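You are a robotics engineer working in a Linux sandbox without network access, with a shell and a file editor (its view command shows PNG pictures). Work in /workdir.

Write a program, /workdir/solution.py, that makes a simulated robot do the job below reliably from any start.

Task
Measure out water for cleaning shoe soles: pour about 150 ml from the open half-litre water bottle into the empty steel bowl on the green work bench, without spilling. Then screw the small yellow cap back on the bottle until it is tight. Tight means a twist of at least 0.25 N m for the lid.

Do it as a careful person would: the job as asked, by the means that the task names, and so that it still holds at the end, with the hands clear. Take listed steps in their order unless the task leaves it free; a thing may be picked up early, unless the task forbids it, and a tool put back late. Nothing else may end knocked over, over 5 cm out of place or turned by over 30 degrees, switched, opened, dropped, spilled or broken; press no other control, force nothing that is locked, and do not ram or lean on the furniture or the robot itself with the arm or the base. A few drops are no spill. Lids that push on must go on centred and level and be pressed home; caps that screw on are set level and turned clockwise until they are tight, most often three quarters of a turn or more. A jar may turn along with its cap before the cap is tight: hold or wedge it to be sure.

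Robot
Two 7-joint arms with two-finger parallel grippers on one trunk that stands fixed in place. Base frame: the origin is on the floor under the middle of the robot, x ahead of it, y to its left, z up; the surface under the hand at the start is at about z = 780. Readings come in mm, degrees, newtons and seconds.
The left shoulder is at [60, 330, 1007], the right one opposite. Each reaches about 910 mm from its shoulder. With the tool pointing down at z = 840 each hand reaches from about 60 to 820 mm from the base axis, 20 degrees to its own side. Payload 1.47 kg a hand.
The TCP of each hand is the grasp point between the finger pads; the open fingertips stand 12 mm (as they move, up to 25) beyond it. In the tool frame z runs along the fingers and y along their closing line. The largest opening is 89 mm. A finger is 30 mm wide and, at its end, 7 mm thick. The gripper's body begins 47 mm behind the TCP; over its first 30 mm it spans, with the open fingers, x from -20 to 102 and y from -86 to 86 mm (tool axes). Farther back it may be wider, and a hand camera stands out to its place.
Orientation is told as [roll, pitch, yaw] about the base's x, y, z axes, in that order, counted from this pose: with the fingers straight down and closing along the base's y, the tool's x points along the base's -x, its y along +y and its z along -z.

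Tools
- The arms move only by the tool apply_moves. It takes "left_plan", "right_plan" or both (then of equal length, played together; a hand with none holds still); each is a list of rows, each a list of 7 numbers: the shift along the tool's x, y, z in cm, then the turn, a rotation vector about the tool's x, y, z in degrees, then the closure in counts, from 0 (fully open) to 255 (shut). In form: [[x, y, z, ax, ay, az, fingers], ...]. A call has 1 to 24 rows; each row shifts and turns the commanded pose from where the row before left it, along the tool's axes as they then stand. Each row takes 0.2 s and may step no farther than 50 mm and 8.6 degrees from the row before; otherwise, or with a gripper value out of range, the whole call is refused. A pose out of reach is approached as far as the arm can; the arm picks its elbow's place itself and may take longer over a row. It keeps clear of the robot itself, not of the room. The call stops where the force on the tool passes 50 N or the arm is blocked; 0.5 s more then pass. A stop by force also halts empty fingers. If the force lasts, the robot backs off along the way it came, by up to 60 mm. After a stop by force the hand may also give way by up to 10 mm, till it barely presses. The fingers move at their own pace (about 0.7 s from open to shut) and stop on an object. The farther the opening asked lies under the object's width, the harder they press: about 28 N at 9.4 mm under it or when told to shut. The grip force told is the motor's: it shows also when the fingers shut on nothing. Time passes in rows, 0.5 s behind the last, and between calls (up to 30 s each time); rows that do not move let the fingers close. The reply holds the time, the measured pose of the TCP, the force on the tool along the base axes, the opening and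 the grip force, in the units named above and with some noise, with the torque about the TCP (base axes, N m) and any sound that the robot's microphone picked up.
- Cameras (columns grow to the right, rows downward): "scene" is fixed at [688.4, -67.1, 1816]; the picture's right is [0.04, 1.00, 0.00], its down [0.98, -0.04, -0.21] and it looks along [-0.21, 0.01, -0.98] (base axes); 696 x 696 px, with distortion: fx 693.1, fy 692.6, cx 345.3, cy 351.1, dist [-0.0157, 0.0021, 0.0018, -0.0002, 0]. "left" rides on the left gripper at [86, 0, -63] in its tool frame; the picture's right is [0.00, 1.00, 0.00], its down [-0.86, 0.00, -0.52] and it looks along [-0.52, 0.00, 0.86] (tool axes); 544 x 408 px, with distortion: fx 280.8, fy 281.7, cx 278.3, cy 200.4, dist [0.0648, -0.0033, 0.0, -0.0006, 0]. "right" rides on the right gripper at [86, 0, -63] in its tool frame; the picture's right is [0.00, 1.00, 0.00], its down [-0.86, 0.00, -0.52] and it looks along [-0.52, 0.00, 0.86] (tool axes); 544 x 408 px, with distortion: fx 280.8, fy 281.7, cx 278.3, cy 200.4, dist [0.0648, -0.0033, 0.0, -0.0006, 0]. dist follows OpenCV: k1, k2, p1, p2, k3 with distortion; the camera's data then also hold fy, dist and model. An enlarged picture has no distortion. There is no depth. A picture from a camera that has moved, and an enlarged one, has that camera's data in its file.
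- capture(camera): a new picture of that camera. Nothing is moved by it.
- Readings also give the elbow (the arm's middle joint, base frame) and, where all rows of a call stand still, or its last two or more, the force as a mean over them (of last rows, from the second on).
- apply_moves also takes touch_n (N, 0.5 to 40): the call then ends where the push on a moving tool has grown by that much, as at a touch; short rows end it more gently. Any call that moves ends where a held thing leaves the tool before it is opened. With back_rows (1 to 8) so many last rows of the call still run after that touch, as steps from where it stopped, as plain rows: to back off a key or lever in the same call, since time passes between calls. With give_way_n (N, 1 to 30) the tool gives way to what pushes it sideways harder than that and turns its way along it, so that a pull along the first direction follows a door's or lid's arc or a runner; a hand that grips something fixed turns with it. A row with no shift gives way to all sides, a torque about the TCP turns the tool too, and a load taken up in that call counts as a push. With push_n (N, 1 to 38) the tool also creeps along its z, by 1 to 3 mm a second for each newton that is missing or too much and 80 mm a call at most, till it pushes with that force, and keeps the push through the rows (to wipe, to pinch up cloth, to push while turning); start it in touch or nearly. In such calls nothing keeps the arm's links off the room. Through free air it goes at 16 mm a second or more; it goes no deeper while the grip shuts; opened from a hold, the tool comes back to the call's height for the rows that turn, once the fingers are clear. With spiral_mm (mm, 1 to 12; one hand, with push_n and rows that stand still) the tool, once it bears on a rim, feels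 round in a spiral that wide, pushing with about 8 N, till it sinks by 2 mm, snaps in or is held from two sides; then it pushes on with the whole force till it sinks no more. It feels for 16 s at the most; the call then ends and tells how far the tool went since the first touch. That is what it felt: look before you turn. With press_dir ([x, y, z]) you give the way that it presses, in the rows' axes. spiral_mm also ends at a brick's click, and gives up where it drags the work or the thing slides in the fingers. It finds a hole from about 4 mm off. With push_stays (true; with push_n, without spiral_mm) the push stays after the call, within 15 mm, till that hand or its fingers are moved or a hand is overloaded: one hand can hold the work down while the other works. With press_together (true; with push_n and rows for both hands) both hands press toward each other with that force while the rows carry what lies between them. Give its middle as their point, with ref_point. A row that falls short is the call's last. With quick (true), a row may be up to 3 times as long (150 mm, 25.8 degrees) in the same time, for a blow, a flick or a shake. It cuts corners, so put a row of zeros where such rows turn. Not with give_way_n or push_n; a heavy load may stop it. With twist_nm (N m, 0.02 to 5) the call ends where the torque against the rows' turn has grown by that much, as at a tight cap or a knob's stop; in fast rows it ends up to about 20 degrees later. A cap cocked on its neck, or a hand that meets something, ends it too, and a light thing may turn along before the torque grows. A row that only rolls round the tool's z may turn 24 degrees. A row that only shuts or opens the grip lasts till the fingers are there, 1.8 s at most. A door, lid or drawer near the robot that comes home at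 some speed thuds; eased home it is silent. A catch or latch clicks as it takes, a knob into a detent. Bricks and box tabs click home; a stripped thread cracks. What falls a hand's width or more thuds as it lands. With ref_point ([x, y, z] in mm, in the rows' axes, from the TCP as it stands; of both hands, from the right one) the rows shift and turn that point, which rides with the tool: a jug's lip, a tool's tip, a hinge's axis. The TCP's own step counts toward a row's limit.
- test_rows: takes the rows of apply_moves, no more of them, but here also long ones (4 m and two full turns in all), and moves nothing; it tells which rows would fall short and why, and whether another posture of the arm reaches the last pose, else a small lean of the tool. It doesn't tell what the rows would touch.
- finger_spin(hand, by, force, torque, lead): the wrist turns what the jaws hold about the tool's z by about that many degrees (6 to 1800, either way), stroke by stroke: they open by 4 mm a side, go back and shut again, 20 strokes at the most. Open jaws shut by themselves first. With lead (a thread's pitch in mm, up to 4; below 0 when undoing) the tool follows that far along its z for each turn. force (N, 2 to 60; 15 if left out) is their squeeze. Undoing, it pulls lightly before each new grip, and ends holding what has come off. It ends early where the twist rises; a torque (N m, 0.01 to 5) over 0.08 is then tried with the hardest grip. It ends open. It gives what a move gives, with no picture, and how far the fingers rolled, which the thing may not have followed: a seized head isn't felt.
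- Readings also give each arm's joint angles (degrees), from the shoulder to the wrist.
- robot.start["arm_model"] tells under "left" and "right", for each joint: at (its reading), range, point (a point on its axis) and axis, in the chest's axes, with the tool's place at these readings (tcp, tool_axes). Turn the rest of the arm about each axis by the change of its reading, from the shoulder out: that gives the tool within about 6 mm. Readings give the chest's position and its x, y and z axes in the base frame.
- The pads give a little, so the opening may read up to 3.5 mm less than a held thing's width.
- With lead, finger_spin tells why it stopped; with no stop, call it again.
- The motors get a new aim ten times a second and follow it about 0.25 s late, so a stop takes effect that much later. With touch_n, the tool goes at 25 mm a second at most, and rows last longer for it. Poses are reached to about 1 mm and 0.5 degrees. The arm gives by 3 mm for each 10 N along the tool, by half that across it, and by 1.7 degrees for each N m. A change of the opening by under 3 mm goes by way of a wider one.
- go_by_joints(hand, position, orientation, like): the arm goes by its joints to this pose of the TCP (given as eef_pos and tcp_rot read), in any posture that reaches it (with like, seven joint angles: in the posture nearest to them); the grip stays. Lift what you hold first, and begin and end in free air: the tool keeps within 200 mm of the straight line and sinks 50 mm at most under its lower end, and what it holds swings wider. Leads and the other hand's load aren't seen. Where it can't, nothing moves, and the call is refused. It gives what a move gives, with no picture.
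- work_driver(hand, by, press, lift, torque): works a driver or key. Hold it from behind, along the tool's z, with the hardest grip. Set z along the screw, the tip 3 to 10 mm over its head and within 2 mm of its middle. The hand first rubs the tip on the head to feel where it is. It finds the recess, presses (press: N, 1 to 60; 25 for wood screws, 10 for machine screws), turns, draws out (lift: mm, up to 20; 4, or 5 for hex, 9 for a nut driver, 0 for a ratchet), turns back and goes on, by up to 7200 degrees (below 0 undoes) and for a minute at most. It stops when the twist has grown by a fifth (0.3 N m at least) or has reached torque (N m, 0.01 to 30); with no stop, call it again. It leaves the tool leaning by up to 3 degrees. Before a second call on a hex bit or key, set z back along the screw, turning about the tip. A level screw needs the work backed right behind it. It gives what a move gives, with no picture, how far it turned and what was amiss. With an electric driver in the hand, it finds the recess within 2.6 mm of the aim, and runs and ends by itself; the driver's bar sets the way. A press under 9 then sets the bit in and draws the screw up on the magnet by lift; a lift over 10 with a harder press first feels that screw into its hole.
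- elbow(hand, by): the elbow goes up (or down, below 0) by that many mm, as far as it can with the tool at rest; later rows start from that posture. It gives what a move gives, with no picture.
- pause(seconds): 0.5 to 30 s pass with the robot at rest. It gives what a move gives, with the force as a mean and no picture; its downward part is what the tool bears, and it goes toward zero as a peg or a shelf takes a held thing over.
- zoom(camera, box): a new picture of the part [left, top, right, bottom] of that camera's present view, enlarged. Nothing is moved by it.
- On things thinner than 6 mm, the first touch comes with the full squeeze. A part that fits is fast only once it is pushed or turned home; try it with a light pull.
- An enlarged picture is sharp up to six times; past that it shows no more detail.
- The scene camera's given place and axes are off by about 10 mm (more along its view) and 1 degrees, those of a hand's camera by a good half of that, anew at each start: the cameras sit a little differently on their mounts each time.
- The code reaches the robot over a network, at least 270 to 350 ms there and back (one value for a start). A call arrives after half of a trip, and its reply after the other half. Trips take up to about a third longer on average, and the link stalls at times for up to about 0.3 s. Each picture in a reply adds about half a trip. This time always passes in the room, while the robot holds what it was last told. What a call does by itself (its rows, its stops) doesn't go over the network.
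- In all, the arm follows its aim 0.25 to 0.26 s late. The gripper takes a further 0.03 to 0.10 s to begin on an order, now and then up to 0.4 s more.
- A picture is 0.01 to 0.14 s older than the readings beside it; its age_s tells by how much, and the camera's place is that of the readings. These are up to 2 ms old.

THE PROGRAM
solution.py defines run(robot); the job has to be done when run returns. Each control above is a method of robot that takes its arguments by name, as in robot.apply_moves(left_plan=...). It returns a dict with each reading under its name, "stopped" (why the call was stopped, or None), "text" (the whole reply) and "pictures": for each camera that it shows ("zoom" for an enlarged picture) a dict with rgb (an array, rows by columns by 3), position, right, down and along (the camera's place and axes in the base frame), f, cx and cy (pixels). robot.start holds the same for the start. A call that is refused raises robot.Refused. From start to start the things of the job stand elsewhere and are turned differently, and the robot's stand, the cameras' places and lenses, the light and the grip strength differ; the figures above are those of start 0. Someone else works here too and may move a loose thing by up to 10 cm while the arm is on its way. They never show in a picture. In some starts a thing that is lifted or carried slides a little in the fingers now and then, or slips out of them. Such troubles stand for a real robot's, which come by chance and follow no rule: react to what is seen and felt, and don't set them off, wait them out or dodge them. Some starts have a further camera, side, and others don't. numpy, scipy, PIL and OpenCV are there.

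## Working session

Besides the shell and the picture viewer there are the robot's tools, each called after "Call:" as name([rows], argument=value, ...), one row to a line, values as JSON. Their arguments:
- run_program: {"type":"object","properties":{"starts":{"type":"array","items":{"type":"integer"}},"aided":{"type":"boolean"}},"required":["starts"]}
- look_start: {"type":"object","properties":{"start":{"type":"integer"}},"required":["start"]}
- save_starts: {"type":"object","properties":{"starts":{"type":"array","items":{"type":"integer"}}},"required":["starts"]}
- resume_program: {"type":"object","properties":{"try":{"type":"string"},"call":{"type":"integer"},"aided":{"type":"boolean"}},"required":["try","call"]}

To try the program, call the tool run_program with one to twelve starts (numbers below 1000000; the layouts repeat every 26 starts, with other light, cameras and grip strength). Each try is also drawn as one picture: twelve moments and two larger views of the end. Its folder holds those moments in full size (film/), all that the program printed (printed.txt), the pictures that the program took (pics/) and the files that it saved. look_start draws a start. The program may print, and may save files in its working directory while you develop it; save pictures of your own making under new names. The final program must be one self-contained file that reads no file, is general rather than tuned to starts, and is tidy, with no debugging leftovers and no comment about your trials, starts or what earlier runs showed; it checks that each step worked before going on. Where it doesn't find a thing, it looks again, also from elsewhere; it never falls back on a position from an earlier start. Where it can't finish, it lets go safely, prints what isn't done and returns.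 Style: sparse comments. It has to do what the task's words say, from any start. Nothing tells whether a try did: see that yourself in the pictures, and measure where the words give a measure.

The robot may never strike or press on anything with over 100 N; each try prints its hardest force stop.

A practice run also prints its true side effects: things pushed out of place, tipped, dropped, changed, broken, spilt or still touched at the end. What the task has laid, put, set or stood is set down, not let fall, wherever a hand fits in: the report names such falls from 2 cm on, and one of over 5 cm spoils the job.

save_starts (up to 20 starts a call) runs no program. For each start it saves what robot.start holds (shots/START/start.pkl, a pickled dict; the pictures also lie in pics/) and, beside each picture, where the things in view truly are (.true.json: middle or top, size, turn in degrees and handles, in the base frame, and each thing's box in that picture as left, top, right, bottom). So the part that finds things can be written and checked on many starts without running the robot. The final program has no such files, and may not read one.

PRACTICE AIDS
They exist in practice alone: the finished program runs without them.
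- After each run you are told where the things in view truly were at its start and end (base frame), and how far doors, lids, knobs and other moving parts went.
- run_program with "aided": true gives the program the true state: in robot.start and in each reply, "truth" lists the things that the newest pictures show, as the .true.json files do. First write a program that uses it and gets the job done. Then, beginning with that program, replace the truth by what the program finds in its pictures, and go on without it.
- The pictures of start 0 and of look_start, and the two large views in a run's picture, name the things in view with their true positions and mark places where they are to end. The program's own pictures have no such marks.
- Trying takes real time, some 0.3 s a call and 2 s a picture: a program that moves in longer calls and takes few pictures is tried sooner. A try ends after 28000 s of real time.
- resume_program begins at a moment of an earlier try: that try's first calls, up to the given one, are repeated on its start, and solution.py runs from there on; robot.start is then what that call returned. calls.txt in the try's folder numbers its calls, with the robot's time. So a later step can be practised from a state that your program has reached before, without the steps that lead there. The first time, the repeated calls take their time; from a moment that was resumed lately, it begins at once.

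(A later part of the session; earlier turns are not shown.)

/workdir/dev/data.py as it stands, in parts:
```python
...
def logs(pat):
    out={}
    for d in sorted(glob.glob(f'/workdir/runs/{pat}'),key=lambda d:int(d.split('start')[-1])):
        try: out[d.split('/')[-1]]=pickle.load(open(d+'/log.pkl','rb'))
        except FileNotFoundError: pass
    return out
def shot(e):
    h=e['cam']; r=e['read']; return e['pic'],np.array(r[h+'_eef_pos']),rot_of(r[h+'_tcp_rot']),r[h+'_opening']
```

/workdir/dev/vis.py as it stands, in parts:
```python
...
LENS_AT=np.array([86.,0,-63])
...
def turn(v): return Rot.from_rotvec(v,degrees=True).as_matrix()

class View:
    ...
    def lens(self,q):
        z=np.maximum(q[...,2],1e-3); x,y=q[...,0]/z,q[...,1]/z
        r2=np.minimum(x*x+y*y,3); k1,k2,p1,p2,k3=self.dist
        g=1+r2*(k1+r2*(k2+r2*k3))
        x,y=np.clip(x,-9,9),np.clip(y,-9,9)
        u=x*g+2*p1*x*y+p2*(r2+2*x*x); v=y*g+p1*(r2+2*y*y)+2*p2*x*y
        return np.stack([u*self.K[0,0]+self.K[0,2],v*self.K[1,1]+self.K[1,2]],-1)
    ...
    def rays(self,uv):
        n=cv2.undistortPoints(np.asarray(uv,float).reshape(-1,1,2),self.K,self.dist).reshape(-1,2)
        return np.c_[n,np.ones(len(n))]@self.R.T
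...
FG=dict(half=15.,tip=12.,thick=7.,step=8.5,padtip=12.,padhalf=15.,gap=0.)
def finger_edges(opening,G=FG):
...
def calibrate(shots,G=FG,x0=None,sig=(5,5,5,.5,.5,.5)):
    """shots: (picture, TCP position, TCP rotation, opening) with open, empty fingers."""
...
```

View /workdir/view/s.jpg

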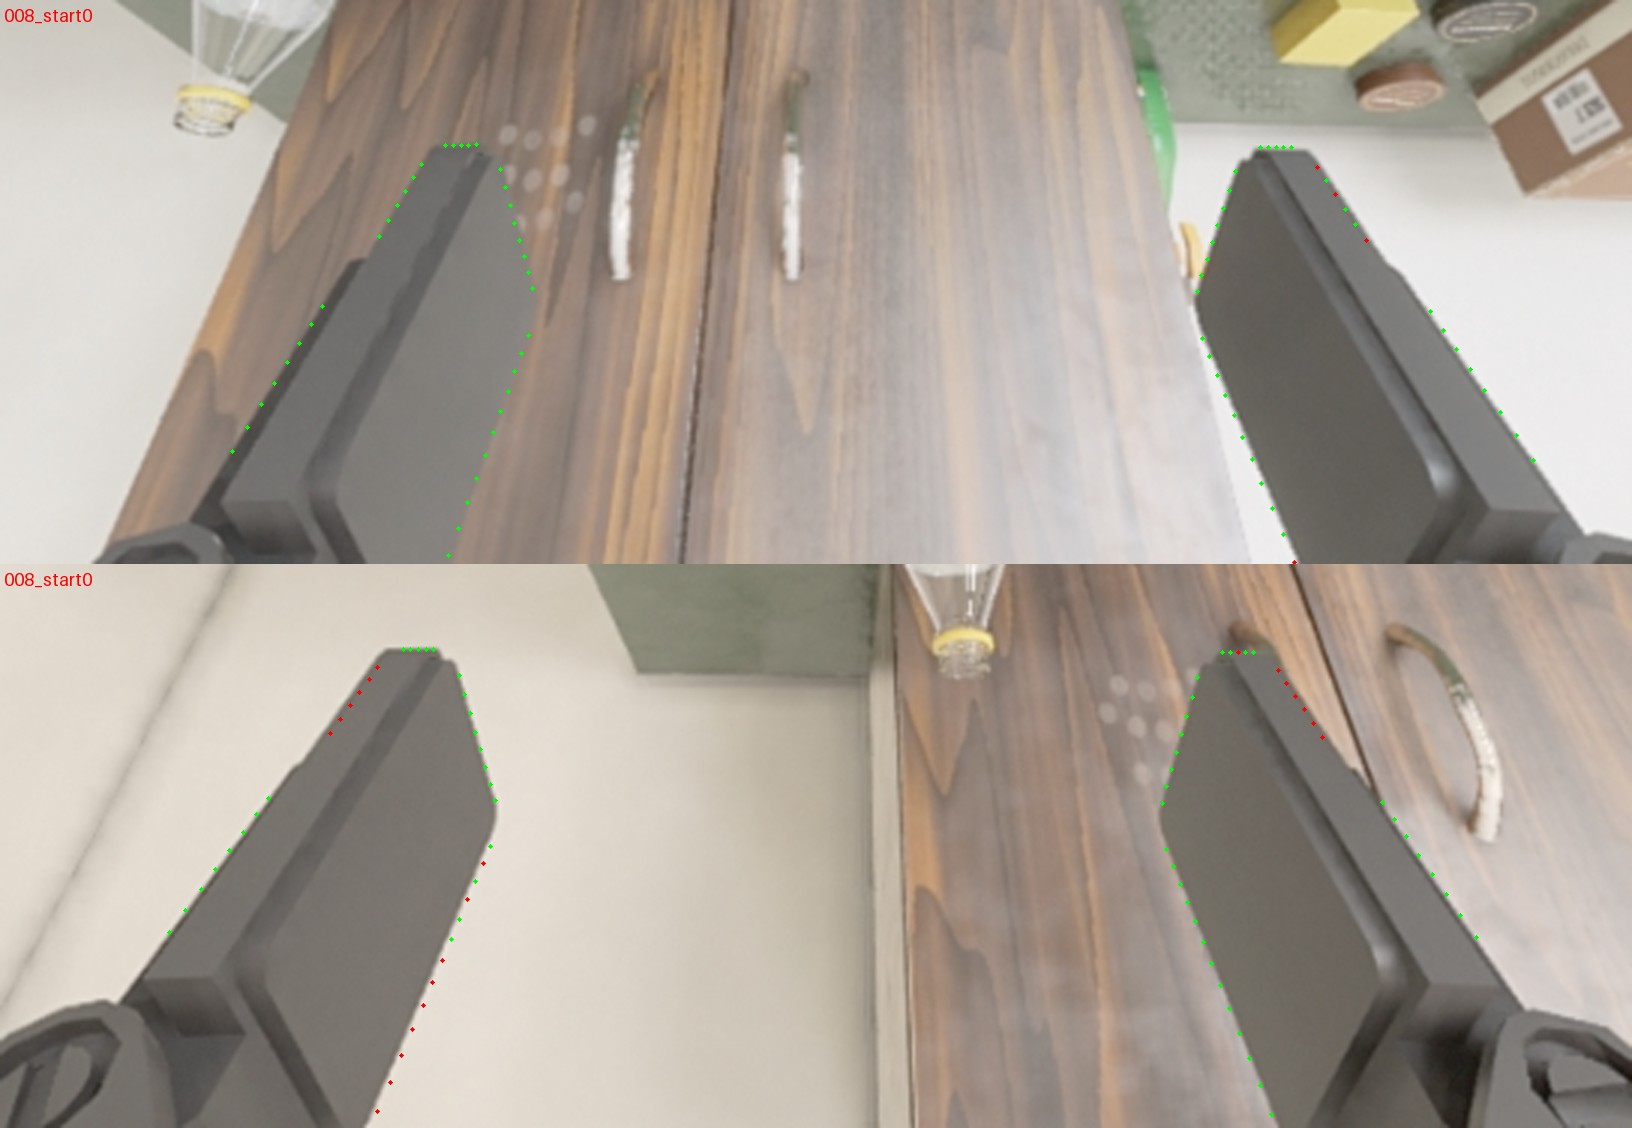

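```bash
cd /workdir; cat > dev/ba.py <<'E'
import sys; sys.path.insert(0,'/workdir/dev')
from vis import *; from data import *
from scipy.optimize import least_squares
np.set_printoptions(precision=2,suppress=True,linewidth=200)
def ba(S):
    V=[View(s[0]) for s in S]; sift=cv2.SIFT_create(contrastThreshold=0.01); F=[]
    for v,s in zip(V,S):
        m=np.full((408,544),255,np.uint8); m[225:,:200]=0; m[225:,350:]=0
        g=cv2.cvtColor(v.pic['rgb'],cv2.COLOR_RGB2GRAY)
        k,d=cv2.SIFT_create(contrastThreshold=0.01,enable_precise_upscale=True).detectAndCompute(g,m); uv=np.array([p.pt for p in k])
        n=v.rays(uv)@v.R; F.append((n/np.linalg.norm(n,axis=1)[:,None],d))
    M=[]
    for i in range(len(V)):
        for j in range(i):
            m=[a for a,b in cv2.BFMatcher().knnMatch(F[i][1],F[j][1],k=2) if a.distance<0.72*b.distance]
            if m: M.append((i,j,F[i][0][[a.queryIdx for a in m]],F[j][0][[a.trainIdx for a in m]]))
    def res(x):
        C=[s[1]+s[2]@LENS_AT+v.given[1]@x[:3] for s,v in zip(S,V)]; R=[v.given[1]@turn(x[3:]) for v in V]; out=[]
        for i,j,a,b in M:
            t=C[i]-C[j]; t/=np.linalg.norm(t); a=a@R[i].T; b=b@R[j].T
            out.append(280*(np.cross(a,b)@t)/np.sqrt((np.cross(a,t)**2).sum(1)+(np.cross(b,t)**2).sum(1)))
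        return np.r_[np.concatenate(out),x[:3]/15,x[3:]/2]
    x=np.zeros(6)
    for sc in (3,1,0.4): r=least_squares(res,x,loss='cauchy',f_scale=sc); x=r.x
    return x,(np.abs(r.fun)<0.7).sum(),0.3*np.sqrt(np.diag(np.linalg.inv(r.jac.T@r.jac)))
if __name__=='__main__':
  out={}
  for name,L in logs('008*').items():
    for h in ('left','right'):
        S=[shot(e) for e in L if e['cam']==h]
        x,n,sd=ba(S); out[name,h]=x,sd
        print(name,h,x,n,sd,calibrate(S[:3])[0])
  pickle.dump(out,open('/tmp/ba.pkl','wb'))
E
python3 dev/ba.py
```

```text
008_start0 left [-0.78 -1.86 -2.86  0.02  0.11 -0.28] 423 [1.63 1.21 0.46 0.05 0.04 0.03] [-3.75 -1.19 -0.22 -0.08 -0.32 -0.02]
008_start0 right [-18.68  24.77  -6.29  -0.88  -0.14   0.52] 64 [0.37 0.39 0.72 0.14 0.1  0.17] [ 1.23  5.    0.55 -0.05 -0.14 -0.18]
008_start1 left [ 9.32 -3.57  4.02 -0.09 -0.04  0.17] 466 [2.19 1.22 0.61 0.06 0.05 0.07] [ 1.68 -7.91  5.78 -0.19  0.22  0.14]
008_start1 right [-13.28  11.44  -2.55  -0.63   0.92   0.94] 78 [1.73 1.2  0.49 0.13 0.13 0.13] [ 2.11  6.35 -2.53 -0.01  0.04  0.1 ]
008_start2 left [-3.78  4.89  8.3   0.45 -0.01 -0.28] 532 [2.29 1.15 0.52 0.04 0.03 0.03] [-0.21  3.81  8.22 -0.11 -0.1  -0.17]
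008_start2 right [ 6.22  3.29  6.21 -0.78  0.13  0.1 ] 57 [2.94 2.8  1.11 0.11 0.17 0.41] [ 1.34  4.72  6.01 -0.06  0.09  0.39]
008_start4 left [ 0.13  0.18  6.33 -0.16 -0.17  0.25] 531 [1.74 1.17 0.46 0.05 0.03 0.03] [ 0.42  2.58  8.44 -0.21  0.01  0.06]
008_start4 right [-0.48  1.08 -1.41  0.19  0.08 -0.11] 48 [1.52 2.05 1.11 0.11 0.13 0.46] [-1.49  2.18  1.62 -0.07  0.08  0.26]
008_start5 left [ 0.52  0.31 -1.17  0.11  0.22 -0.2 ] 557 [1.47 1.24 0.35 0.04 0.03 0.03] [-7.31 -2.06  2.21  0.06 -0.49 -0.31]
008_start5 right [-3.2   2.32  1.78  0.3   0.37  0.25] 98 [1.57 1.91 0.92 0.13 0.14 0.53] [ 0.27 -1.37  2.96 -0.03  0.11 -0.1 ]
008_start6 left [ 6.06  3.49  9.28 -0.26  0.55 -0.83] 247 [2.96 1.83 0.82 0.06 0.05 0.05] [-1.47 -1.74 11.55 -0.16 -0.   -0.69]
008_start6 right [-36.93   5.48  -7.17  -1.47   1.14  -3.26] 32 [1.34 2.75 2.26 0.29 0.07 0.6 ] [-4.04  0.95  5.84 -0.27 -0.4  -0.49]
008_start7 left [-0.7  -2.39 13.29  0.79 -0.19  0.09] 278 [2.36 1.5  0.58 0.05 0.06 0.05] [-2.95 -4.59 12.29 -0.16  0.2   0.3 ]
008_start7 right [  3.54 -12.32  -2.05  -0.39   0.54  -0.81] 70 [1.83 1.25 0.58 0.19 0.11 0.16] [ 1.1  -3.14  3.35 -0.19  0.36  0.12]
008_start17 left [-1.   -1.45 -9.65  0.17 -0.   -0.22] 616 [1.65 1.32 0.38 0.05 0.03 0.03] [ 1.27 -1.67 -9.28  0.02 -0.02 -0.13]
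008_start17 right [-16.79   9.92  10.24   0.09   1.03   2.24] 54 [0.86 3.17 1.26 0.1  0.14 0.87] [-4.14  0.86 10.57 -0.13  0.31  0.34]
008_start18 left [13.97 11.13 -1.49  0.1  -0.22  0.49] 368 [2.4  1.77 0.71 0.07 0.05 0.04] [ 1.11  3.82  2.71 -0.05  0.04  0.31]
008_start18 right [ -2.69  -1.17 -11.23  -0.01  -0.29  -0.52] 95 [3.01 3.68 0.83 0.13 0.15 0.11] [-0.57 -3.93 -9.35  0.06 -0.19 -0.39]
008_start20 left [ 9.28  4.46 12.2   0.14 -0.16 -0.27] 302 [1.14 1.28 0.47 0.06 0.03 0.04] [ 2.63  1.3  13.26 -0.03 -0.22 -0.21]
008_start20 right [-3.92  1.86 -0.44 -0.98  0.1   3.41] 32 [2.22 4.15 1.92 0.2  0.26 1.1 ] [ 2.49 -1.5  -0.75 -0.08  0.1  -0.02]
008_start21 left [17.73  8.67  6.    0.08  0.51 -0.2 ] 270 [2.93 2.14 0.8  0.07 0.07 0.06] [ 8.5   3.17  9.91 -0.15 -0.01  0.02]
008_start21 right [-12.96  -0.85  10.37  -1.99  -0.48  -0.29] 96 [2.29 3.29 1.54 0.39 0.25 0.17] [ 0.26 -2.2   4.03 -0.13  0.02 -0.14]
008_start23 left [ 5.37 10.27 -1.63  0.07 -0.48  0.67] 429 [2.14 1.41 0.51 0.06 0.07 0.03] [-3.9   2.61  2.19 -0.   -0.02  0.03]
008_start23 right [ 1.9   0.57 16.58 -0.23  0.27  2.03] 76 [0.99 1.72 0.57 0.1  0.07 0.21] [ 4.31 -7.31  0.65 -0.18  0.5  -0.06]
```

```bash
cd /workdir; cat > /tmp/a.py <<'E'
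import sys; sys.path.insert(0,'/workdir/dev')
from vis import *; from data import *; import vis
from scipy.optimize import least_squares
from scipy.sparse import lil_matrix
np.set_printoptions(precision=2,suppress=True,linewidth=200)
BA=pickle.load(open('/tmp/ba.pkl','rb')); C=[]
for name,L in logs('008*').items():
    for h in ('left','right'):
        S=[shot(e) for e in L if e['cam']==h][:4]
        x,hit,seen,outline,edges=calibrate(S)
        uv,n=outline(x); t=np.arange(-3,3.01,.05); e=np.nan_to_num(edges(1.0)(uv[:,None]+t[:,None]*n[:,None],n[:,None])); d=t[e.argmax(1)]
        ok=seen&(np.abs(d)<2.8)&(e.max(1)>0.1)&(uv[:,1]<402)
        v=View(S[0][0]); V=[View(s[0]) for s in S]
        c0=np.mean([(w.c-s[1])@s[2] for w,s in zip(V,S)],0); R0=Rot.from_matrix([s[2].T@w.R for w,s in zip(V,S)]).mean().as_matrix()
        x[:3]+=(c0-LENS_AT)@R0
        C.append((x,uv+d[:,None]*n,n,ok,R0,np.mean([s[3] for s in S]),BA[name,h] if h=='left' else None))
print(np.mean([c[4] for c in C],0).round(4).tolist(), np.mean([c[5] for c in C]))
keys=['gap','padhalf','padtip','half','thick','step']
def res(z):
    G=dict(FG); G.update(zip(keys,z[:6])); G['tip']=12.3; out=[]
    for i,(x,uv,n,ok,R0,o,ba) in enumerate(C):
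        x=z[6+6*i:12+6*i]; P=np.concatenate([l[0] for l in finger_edges(88.7,G)])
        out.append(((v.lens(((P-LENS_AT)@R0-x[:3])@turn(x[3:]))-uv)*n).sum(1)[ok]/0.4)
        out.append(x/[4,4,6,.35,.35,.35])
        if ba is not None: out.append([(x[2]-ba[0][2])/1.0]); out.append((x[3:]-ba[0][3:])/0.25)
    out.append([(G['half']-15)/1,(G['padhalf']-15)/1,(G['padtip']-12)/1,(G['thick']-7)/1])
    return np.concatenate(out)
z=np.r_[[FG[k] for k in keys],np.concatenate([c[0] for c in C])]
r=least_squares(res,z,loss='soft_l1',max_nfev=25); z=r.x
print(dict(zip(keys,z[:6].round(2))),np.median(np.abs(r.fun))*0.4); X=z[6:].reshape(-1,6); print(X.mean(0),X.std(0))
for x,c in zip(X[::2],C[::2]): print(x,c[6][0])
E
python3 /tmp/a.py
```

```text
[[-0.0002, -0.8559, -0.5171], [1.0, -0.0001, -0.0003], [0.0002, -0.5171, 0.8559]] 88.77083333333333
{'gap': np.float64(0.71), 'padhalf': np.float64(14.92), 'padtip': np.float64(11.28), 'half': np.float64(13.69), 'thick': np.float64(8.62), 'step': np.float64(9.52)} 0.21840270657513763
[-0.08  0.13  1.22  0.13  0.05 -0.03] [2.45 3.01 6.48 0.77 0.54 0.33]
[-3.11 -1.21 -3.29  0.44 -0.34 -0.05] [-0.78 -1.86 -2.86  0.02  0.11 -0.28]
[ 1.32 -7.24  3.13  0.49  0.52 -0.09] [ 9.32 -3.57  4.02 -0.09 -0.04  0.17]
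[-0.52  3.25  6.64 -0.54 -0.2  -0.09] [-3.78  4.89  8.3   0.45 -0.01 -0.28]
[ 0.47  1.13  6.49 -0.75  0.    0.06] [ 0.13  0.18  6.33 -0.16 -0.17  0.25]
[-5.49 -2.79 -0.4   0.21 -1.14  0.12] [ 0.52  0.31 -1.17  0.11  0.22 -0.2 ]
[-1.8  -1.73 10.75 -0.48  0.25 -0.81] [ 6.06  3.49  9.28 -0.26  0.55 -0.83]
[-1.75 -4.28 10.32  0.13  0.05  0.39] [-0.7  -2.39 13.29  0.79 -0.19  0.09]
[  0.67   0.34 -12.27   1.34  -0.05  -0.11] [-1.   -1.45 -9.65  0.17 -0.   -0.22]
[ 0.52  3.33  0.01 -0.04  0.17  0.24] [13.97 11.13 -1.49  0.1  -0.22  0.49]
[ 3.01  1.41 12.55 -0.07 -0.26 -0.16] [ 9.28  4.46 12.2   0.14 -0.16 -0.27]
[ 7.71  3.34  7.57  0.2   0.61 -0.13] [17.73  8.67  6.    0.08  0.51 -0.2 ]
[-2.18  2.43  0.19 -0.19 -0.49  0.36] [ 5.37 10.27 -1.63  0.07 -0.48  0.67]
```

```bash
cd /workdir; ls; ls dev runs; cat dev/geo.py dev/base.py
```

```text
dev
pics
runs
shots
solution.py
start0
view
dev:
__pycache__
ba.py
base.py
data.py
geo.py
kin.py
layouts.py
sheet.py
vis.py

runs:
003_start0
004_start8
005_start8
006_start8
007_start8
008_start0
008_start1
008_start17
008_start18
008_start2
008_start20
008_start21
008_start23
008_start4
008_start5
008_start6
008_start7
009_start8
import numpy as np, cv2, pickle, json, glob
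from scipy.spatial.transform import Rotation as Rot
R0=np.diag([-1.,1,-1])
def rot_of(rpy): return Rot.from_euler('xyz',rpy,degrees=True).as_matrix()@R0
class Cam:
    def __init__(s,p):
        s.rgb=p.get('rgb'); s.c=np.array(p['position'],float)
        M=np.array([p['right'],p['down'],p['along']],float).T
        u,_,vt=np.linalg.svd(M); s.R=u@vt
        s.K=np.array([[p['f'],0,p['cx']],[0,p.get('fy',p['f']),p['cy']],[0,0,1.]])
        s.d=np.array(p.get('dist',np.zeros(5)),float)
    def proj(s,P):
        P=np.asarray(P,float); q=(P-s.c)@s.R
        z=np.maximum(q[...,2],1e-6); x=q[...,0]/z; y=q[...,1]/z; r2=x*x+y*y
        k1,k2,p1,p2,k3=s.d; rr=np.minimum(r2,3); g=1+k1*rr+k2*rr*rr+k3*rr**3
        u=x*g+2*p1*x*y+p2*(r2+2*x*x); v=y*g+p1*(r2+2*y*y)+2*p2*x*y
        return np.stack([u*s.K[0,0]+s.K[0,2],v*s.K[1,1]+s.K[1,2]],-1)
    def ray(s,uv):
        uv=np.asarray(uv,float); n=cv2.undistortPoints(uv.reshape(-1,1,2),s.K,s.d).reshape(-1,2)
        d=np.c_[n,np.ones(len(n))]@s.R.T
        return (d/np.linalg.norm(d,axis=1,keepdims=True)).reshape(uv.shape[:-1]+(3,))
    def at(s,uv,z):
        d=s.ray(uv); return s.c+d*((z-s.c[2])/d[...,2])[...,None]
def start(i): return pickle.load(open(f'/workdir/shots/{i}/start.pkl','rb'))
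def truth(i):
    T={}
    for f in glob.glob(f'/workdir/shots/{i}/pics/*.true.json'):
        for t in json.load(open(f))['things']: T[t['name']]=t
    return T
import numpy as np, cv2, pickle, time
from scipy.spatial.transform import Rotation as Rot
import sys; sys.path.insert(0,'/workdir/dev')
from geo import Cam, rot_of, R0
np.set_printoptions(precision=2,suppress=True,linewidth=200)
def rz(a): return Rot.from_euler('z',a,degrees=True).as_matrix()
def ry(a): return Rot.from_euler('y',a,degrees=True).as_matrix()
def rx(a): return Rot.from_euler('x',a,degrees=True).as_matrix()
def aim(h,p,roll=0): return rz(h)@ry(p-90)@R0@rz(roll)
def rpy(R): return Rot.from_matrix(R@R0.T).as_euler('xyz',degrees=True).tolist()
SH={'left':np.array([60,330,1007.]),'right':np.array([60,-330,1007.])}
class Bot:
    def __init__(s,robot):
        s.r=robot; s.last=dict(robot.start); s.g={'left':0,'right':0}; s.log=[]; s.T={}
        s.note(robot.start)
    def note(s,r):
        for t in r.get('truth',[]): s.T[t['name']]=t
        if 'left_eef_pos' in r: s.last=r
        return r
    def call(s,name,**k): return s.note(getattr(s.r,name)(**k))
    def pose(s,h): return np.array(s.last[h+'_eef_pos']),rot_of(s.last[h+'_tcp_rot'])
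    def rows(s,h,poses,start=None):
        p,R=start or s.pose(h); out=[]
        for q,Q in poses:
            out.append([*((q-p)@R/10),*Rot.from_matrix(R.T@Q).as_rotvec(degrees=True),s.g[h]]); p,R=q,Q
        return [[float(v) for v in r] for r in out]
    def line(s,a,b,mm=35,deg=7,n=None):
        (p,R),(q,Q)=a,b; w=Rot.from_matrix(R.T@Q).as_rotvec()
        n=n or max(1,int(np.ceil(max(np.linalg.norm(q-p)/mm,np.degrees(np.linalg.norm(w))/deg))))
        return [(p+(q-p)*t,R@Rot.from_rotvec(w*t).as_matrix()) for t in np.arange(1,n+1)/n]
    def play(s,h,poses,**k):
        for i in range(0,len(poses),24):
            r=s.call('apply_moves',**{h+'_plan':s.rows(h,poses[i:i+24])},**k)
            if r['stopped'] or np.linalg.norm(s.pose(h)[0]-poses[i:i+24][-1][0])>10: break
        return r
    def go(s,h,p,R=None,mm=35,deg=7,**k):
        R=s.pose(h)[1] if R is None else R; p=np.array(p,float)
        r=s.play(h,s.line(s.pose(h),(p,R),mm,deg),**k); q,Q=s.pose(h)
        e=np.linalg.norm(q-p); a=np.degrees(Rot.from_matrix(R.T@Q).magnitude())
        if e>3 or a>1.5: print('short',h,round(e,1),round(a,1),str(s.extra(r))[:200])
        return r
    def joints(s,h,p,R,like):
        return s.call('go_by_joints',hand=h,position=[float(v) for v in p],orientation=rpy(R),like=like)
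    def extra(s,r): return {k:v for k,v in r.items() if not any(k.endswith(x) for x in ('eef_pos','tcp_rot','wrist_force','wrist_torque','opening','finger_force','angles','elbow','position','axes','truth','text','pictures','time_s','tilt')) and v is not None and 'allow' not in k}
    def grip(s,h,g,n=1):
        s.g[h]=g; return s.call('apply_moves',**{h+'_plan':[[0,0,0,0,0,0,g]]*n})
    def state(s,h,tag=''):
        r=s.last; print(tag,h,r['time_s'],r[h+'_eef_pos'],r[h+'_tcp_rot'],'q',r[h+'_joint angles'],'F',r[h+'_wrist_force'],'open',r[h+'_opening'],r[h+'_finger_force'])
    def shot(s,cam,tag='',box=None):
        r=s.call('capture',camera=cam) if box is None else s.call('zoom',camera=cam,box=box)
        p=r['pictures'][cam if box is None else 'zoom']
        s.log.append(dict(tag=tag,cam=cam,pic=p,truth=r.get('truth'),read={k:v for k,v in s.last.items() if k not in('pictures','text','arm_model')}))
        pickle.dump(s.log,open('log.pkl','wb'))
        return Cam(p)
    def weigh(s,h,sec=10): return np.array(s.call('pause',seconds=sec)[h+'_mean force'])
def look_pose(target,dist,heading,elev):
    # hand pose whose camera looks at target
    R=aim(heading,elev+31.1); d=R@np.array([-0.517,0,0.856])
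    return np.array(target)-d*dist-R@np.array([86,0,-63.]),R
```

```bash
cd /workdir; cat dev/vis.py dev/kin.py dev/data.py dev/sheet.py dev/layouts.py; nproc
```

```text
import numpy as np, cv2
from scipy.spatial.transform import Rotation as Rot
BENCH=780.
LENS_AT=np.array([86.,0,-63])
LENS_AXES=np.array([[0,1,0],[-0.8563,0,-0.5165],[-0.5165,0,0.8563]]).T
def turn(v): return Rot.from_rotvec(v,degrees=True).as_matrix()

class View:
    def __init__(self,pic,fix=np.zeros(6)):
        self.pic=pic
        self.rgb=pic['rgb'].astype(np.float32)
        u,_,vt=np.linalg.svd(np.array([pic['right'],pic['down'],pic['along']],float).T)
        self.given=np.array(pic['position'],float),u@vt
        self.K=np.array([[pic['f'],0,pic['cx']],[0,pic.get('fy',pic['f']),pic['cy']],[0,0,1.]])
        self.dist=np.array(pic.get('dist',np.zeros(5)),float)
        self.mount(fix)
    def mount(self,fix):
        c,R=self.given
        self.c,self.R=c+R@fix[:3],R@turn(fix[3:])
    def lens(self,q):
        z=np.maximum(q[...,2],1e-3); x,y=q[...,0]/z,q[...,1]/z
        r2=np.minimum(x*x+y*y,3); k1,k2,p1,p2,k3=self.dist
        g=1+r2*(k1+r2*(k2+r2*k3))
        x,y=np.clip(x,-9,9),np.clip(y,-9,9)
        u=x*g+2*p1*x*y+p2*(r2+2*x*x); v=y*g+p1*(r2+2*y*y)+2*p2*x*y
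        return np.stack([u*self.K[0,0]+self.K[0,2],v*self.K[1,1]+self.K[1,2]],-1)
    def project(self,P): return self.lens((np.asarray(P,float)-self.c)@self.R)
    def rays(self,uv):
        n=cv2.undistortPoints(np.asarray(uv,float).reshape(-1,1,2),self.K,self.dist).reshape(-1,2)
        return np.c_[n,np.ones(len(n))]@self.R.T
    def on_plane(self,uv,z):
        d=self.rays(uv); return self.c+d*((z-self.c[2])/d[:,2:])

def sample(img,uv):
    """Bilinear lookup; NaN outside the picture."""
    flat=np.asarray(uv,np.float32).reshape(-1,2); n=len(flat)
    grid=np.resize(flat,(n//1000+1,1000,2))
    out=cv2.remap(img,grid,None,cv2.INTER_LINEAR,borderMode=cv2.BORDER_CONSTANT,borderValue=(np.nan,)*4)
    return out.reshape((-1,)+img.shape[2:])[:n].reshape(np.shape(uv)[:-1]+img.shape[2:])

def normals(uv,inside):
    t=np.gradient(uv,axis=-2); n=np.stack([t[...,1],-t[...,0]],-1)
    n/=np.linalg.norm(n,axis=-1,keepdims=True)+1e-9
    return n*np.sign(((uv-inside)*n).sum(-1,keepdims=True))

def fit_outline(outline,edges,x0,sigma,radii,floor):
    """Move a model's outline onto edges. outline(x) -> points, normals (px);
    edges(points along the normals) -> edge strength. Returns x and the share of the outline found."""
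    x0=np.array(x0,float); x=x0.copy(); sigma=np.broadcast_to(sigma,x.shape)
    for r in radii:
        uv,n=outline(x); t=np.arange(-r-1,r+1.01,0.5)
        e=edges(uv[:,None]+t[:,None]*n[:,None],n[:,None])
        seen=np.isfinite(e).all(1); e=np.nan_to_num(e)
        k=(e*np.exp(-0.5*(t/(1.5*r))**2))[:,1:-1].argmax(1)+1; i=np.arange(len(e))
        a,b,c=e[i,k-1],e[i,k],e[i,k+1]
        d=t[k]+0.25*np.clip((a-c)/np.minimum(a-2*b+c,-1e-9),-1,1)
        good=seen&(b>floor); w0=good*np.minimum(b/(3*floor),1)
        J=np.stack([((outline(x+0.1*s)[0]-uv)*n).sum(1)/0.1 for s in np.eye(len(x))],1)
        step=np.zeros(len(x))
        for scale in (r,r/2,r/4,r/4):
            w=w0/(1+((d-J@step)/max(scale,0.4))**2)**2
            step=np.linalg.solve((J.T*w)@J+np.diag(sigma**-2.),(J.T*w)@d+(x0-x)/sigma**2)
        x=x+step
    hit=good&(np.abs(d-J@step)<1.2)
    return x,hit,seen

FG=dict(half=15.,tip=12.,thick=7.,step=8.5,padtip=12.,padhalf=15.,gap=0.)
def finger_edges(opening,G=FG):
    h=opening/2+G['gap']; out=[]
    for s in (-1,1):
        for a,b,n in (([-G['padhalf'],h,8],[-G['padhalf'],h,-24],14),([-11,h,G['padtip']],[11,h,G['padtip']],8),
                      ([G['half'],h+2,G['tip']],[G['half'],h+5.5,G['tip']],5),([G['half'],h+G['thick'],9],[G['half'],h+G['thick'],-1],6),
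                      ([G['half'],h+G['step'],-9],[G['half'],h+G['step'],-22],8)):
            out.append((np.linspace(a,b,n)*[1,s,1],np.array([0,s*(h+3),-5.])))
    return out

def calibrate(shots,G=FG,x0=None,sig=(5,5,5,.5,.5,.5)):
    """shots: (picture, TCP position, TCP rotation, opening) with open, empty fingers."""
    views=[View(s[0]) for s in shots]; v=views[0]; _,p,R,opening=shots[0]
    c0=np.mean([(w.c-s[1])@s[2] for w,s in zip(views,shots)],0)
    R0=Rot.from_matrix([s[2].T@w.R for w,s in zip(views,shots)]).mean().as_matrix()
    lines=finger_edges(np.mean([s[3] for s in shots]),G)
    def outline(x):
        see=lambda P:v.lens(((P-c0)@R0-x[:3])@turn(x[3:]))
        uv=[see(P) for P,_ in lines]
        return np.concatenate(uv),np.concatenate([normals(u,see(l[1])) for u,l in zip(uv,lines)])
    light=np.dstack([np.log(w.rgb.mean(2)+12) for w in views[:4]])
    def edges(blur):
        img=cv2.GaussianBlur(light,(0,0),blur).reshape(light.shape)
        return lambda uv,n:np.tanh((sample(img,uv+blur*n)-sample(img,uv-blur*n))/0.5).mean(-1)
    if x0 is None:
        g=np.arange(-15,15.1,1.5); grid=np.stack(np.meshgrid(g,g,g),-1).reshape(-1,3)
        P=(np.concatenate([l[0] for l in lines])-c0)@R0
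        score=np.nan_to_num(edges(2.5)(v.lens(P-grid[:,None]),outline(np.zeros(6))[1]),nan=0.1).mean(1)
        x0=np.r_[grid[score.argmax()],0,0,0]
    x,hit,seen=fit_outline(outline,edges(1.0),x0,np.array(sig),(6,4,3,2,2),0.05)
    return x,hit,seen,outline,edges
import numpy as np, sys
sys.path.insert(0,'/workdir/dev')
from base import *
from geo import start
class Kin:
    def __init__(s,m):
        s.at=np.array(m['at']); s.lim=np.array(m['range']); s.pt=np.array(m['point'])+[0,0,1007.]; s.ax=np.array(m['axis']); s.ax/=np.linalg.norm(s.ax,axis=1)[:,None]
        s.p=np.array(m['tcp'])+[0,0,1007.]; s.R=np.array(m['tool_axes']).T
    def fk(s,q):
        R=np.eye(3); t=np.zeros(3); P=[];A=[]
        Rs=Rot.from_rotvec(s.ax*np.radians(np.array(q)-s.at)[:,None]).as_matrix()
        for i in range(7):
            P.append(R@s.pt[i]+t); A.append(R@s.ax[i])
            t=t+R@(s.pt[i]-Rs[i]@s.pt[i]); R=R@Rs[i]
        return R@s.p+t,R@s.R,np.array(P),np.array(A)
if __name__=='__main__':
    m=start(1)['arm_model']
    for h,q in (('left',[-50.0,68.3,70.9,104.6,-158.3,11.7,11.3]),('left',[21.3,42.7,10.5,84.7,-145.8,11.6,-38.1]),('right',[148.2,-83.5,-70.9,72.5,-90.0,108.5,-175.6]),('left',[0,0,0,0,0,0,0]),('right',[0,0,0,0,0,0,0])):
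        k=Kin(m[h]); p,R,P,A=k.fk(q); print(h,p,np.round(rpy(R),1),'elbow',P[3],'wrist',P[4],'in tool',(P[4]-p)@R)
    def wdist(p,R,j):
        j=np.radians(j); w=p+np.c_[-76*np.cos(j),-76*np.sin(j),np.full(len(j),-247)]@R.T
        return np.linalg.norm(w-SH['left'],axis=1)
    for W in ([926,388],[860,47],[893,307],[882,200],[834,335],[707,271],[743,485],[362,180]):
        W=np.array(W+[890.]); d=W-SH['left']; az=np.degrees(np.arctan2(d[1],d[0]))
        for pitch in (25,15):
          out=[]
          for jr in ((-60,60),(-100,100),(-165,165)):
            best=(1e9,)
            for psi in range(20,111,5):
              for de in range(20,101,10):
                u=np.array([np.cos(np.radians(psi)),np.sin(np.radians(psi)),0])
                p=W-u*116-d/np.linalg.norm(d)*35
                v=max(wdist(p,rz(psi)@ry(phi)@aim(-de,pitch),np.arange(jr[0],jr[1]+1,5)).min() for phi in (65,88))
                best=min(best,(round(v),psi,de))
            out.append(best)
          print(W[:2],round(az),pitch,out)
def ik(k,p,R,q0,fix=None,it=200):
    q=np.array(q0,float); w=np.ones(7)
    if fix is not None: w[fix]=0
    for _ in range(it):
        a,A,P,X=k.fk(q); e=np.r_[(p-a)/300,Rot.from_matrix(R@A.T).as_rotvec()]
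        if np.linalg.norm(e)<1e-4: return q
        J=np.r_[np.cross(X,a-P).T/300,X.T]*w
        d=J.T@np.linalg.solve(J@J.T+1e-3*np.eye(6),e); d*=min(1,0.2/np.abs(d).max())
        q=np.clip(q+np.degrees(d),k.lim[:,0],k.lim[:,1])
import pickle,glob,numpy as np
from geo import rot_of
def logs(pat):
    out={}
    for d in sorted(glob.glob(f'/workdir/runs/{pat}'),key=lambda d:int(d.split('start')[-1])):
        try: out[d.split('/')[-1]]=pickle.load(open(d+'/log.pkl','rb'))
        except FileNotFoundError: pass
    return out
def shot(e):
    h=e['cam']; r=e['read']; return e['pic'],np.array(r[h+'_eef_pos']),rot_of(r[h+'_tcp_rot']),r[h+'_opening']
import sys,pickle,glob
from PIL import Image, ImageDraw
def sheet(ims,out='/workdir/view/s.jpg',cols=3,w=544,h=408):
    rows=(len(ims)+cols-1)//cols; M=Image.new('RGB',(cols*w,rows*h))
    for j,(tag,im) in enumerate(ims):
        im=Image.fromarray(im) if not isinstance(im,Image.Image) else im
        s=min(w/im.width,h/im.height); im=im.convert('RGB').resize((int(im.width*s),int(im.height*s)),Image.LANCZOS)
        ImageDraw.Draw(im).text((4,4),str(tag),fill='red',font_size=18); M.paste(im,((j%cols)*w,(j//cols)*h))
    M.save(out,quality=90)
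if __name__=='__main__':
    d=glob.glob(f'/workdir/runs/{sys.argv[1]}*')[0]; L=pickle.load(open(d+'/log.pkl','rb'))
    idx=[int(a) for a in sys.argv[2:]] or range(len(L))
    sheet([(f"{i} {L[i]['cam']} {L[i]['tag']}",L[i]['pic']['rgb']) for i in idx])
from geo import truth
CAP=[(420,-180),(670,-130),(720,-130),(720,-180),(670,-130),(670,-230),(670,-180),(670,-230),(720,-180),(720,-180),(720,-130),(770,-230),(470,-130),(670,-230),(770,-180),(720,-180),(770,-180),(720,-130),(770,-130),(420,-280),(670,-130),(720,-230),(670,-130),(670,-230),(670,-180),(770,-180)]
LAY=[dict(cap=CAP[i],edge=CAP[i][0]-140,bottle=truth(i)['water bottle']['centre'][:2],bowl=truth(i)['steel water bowl']['centre'][:2]) for i in range(26)]
2
```

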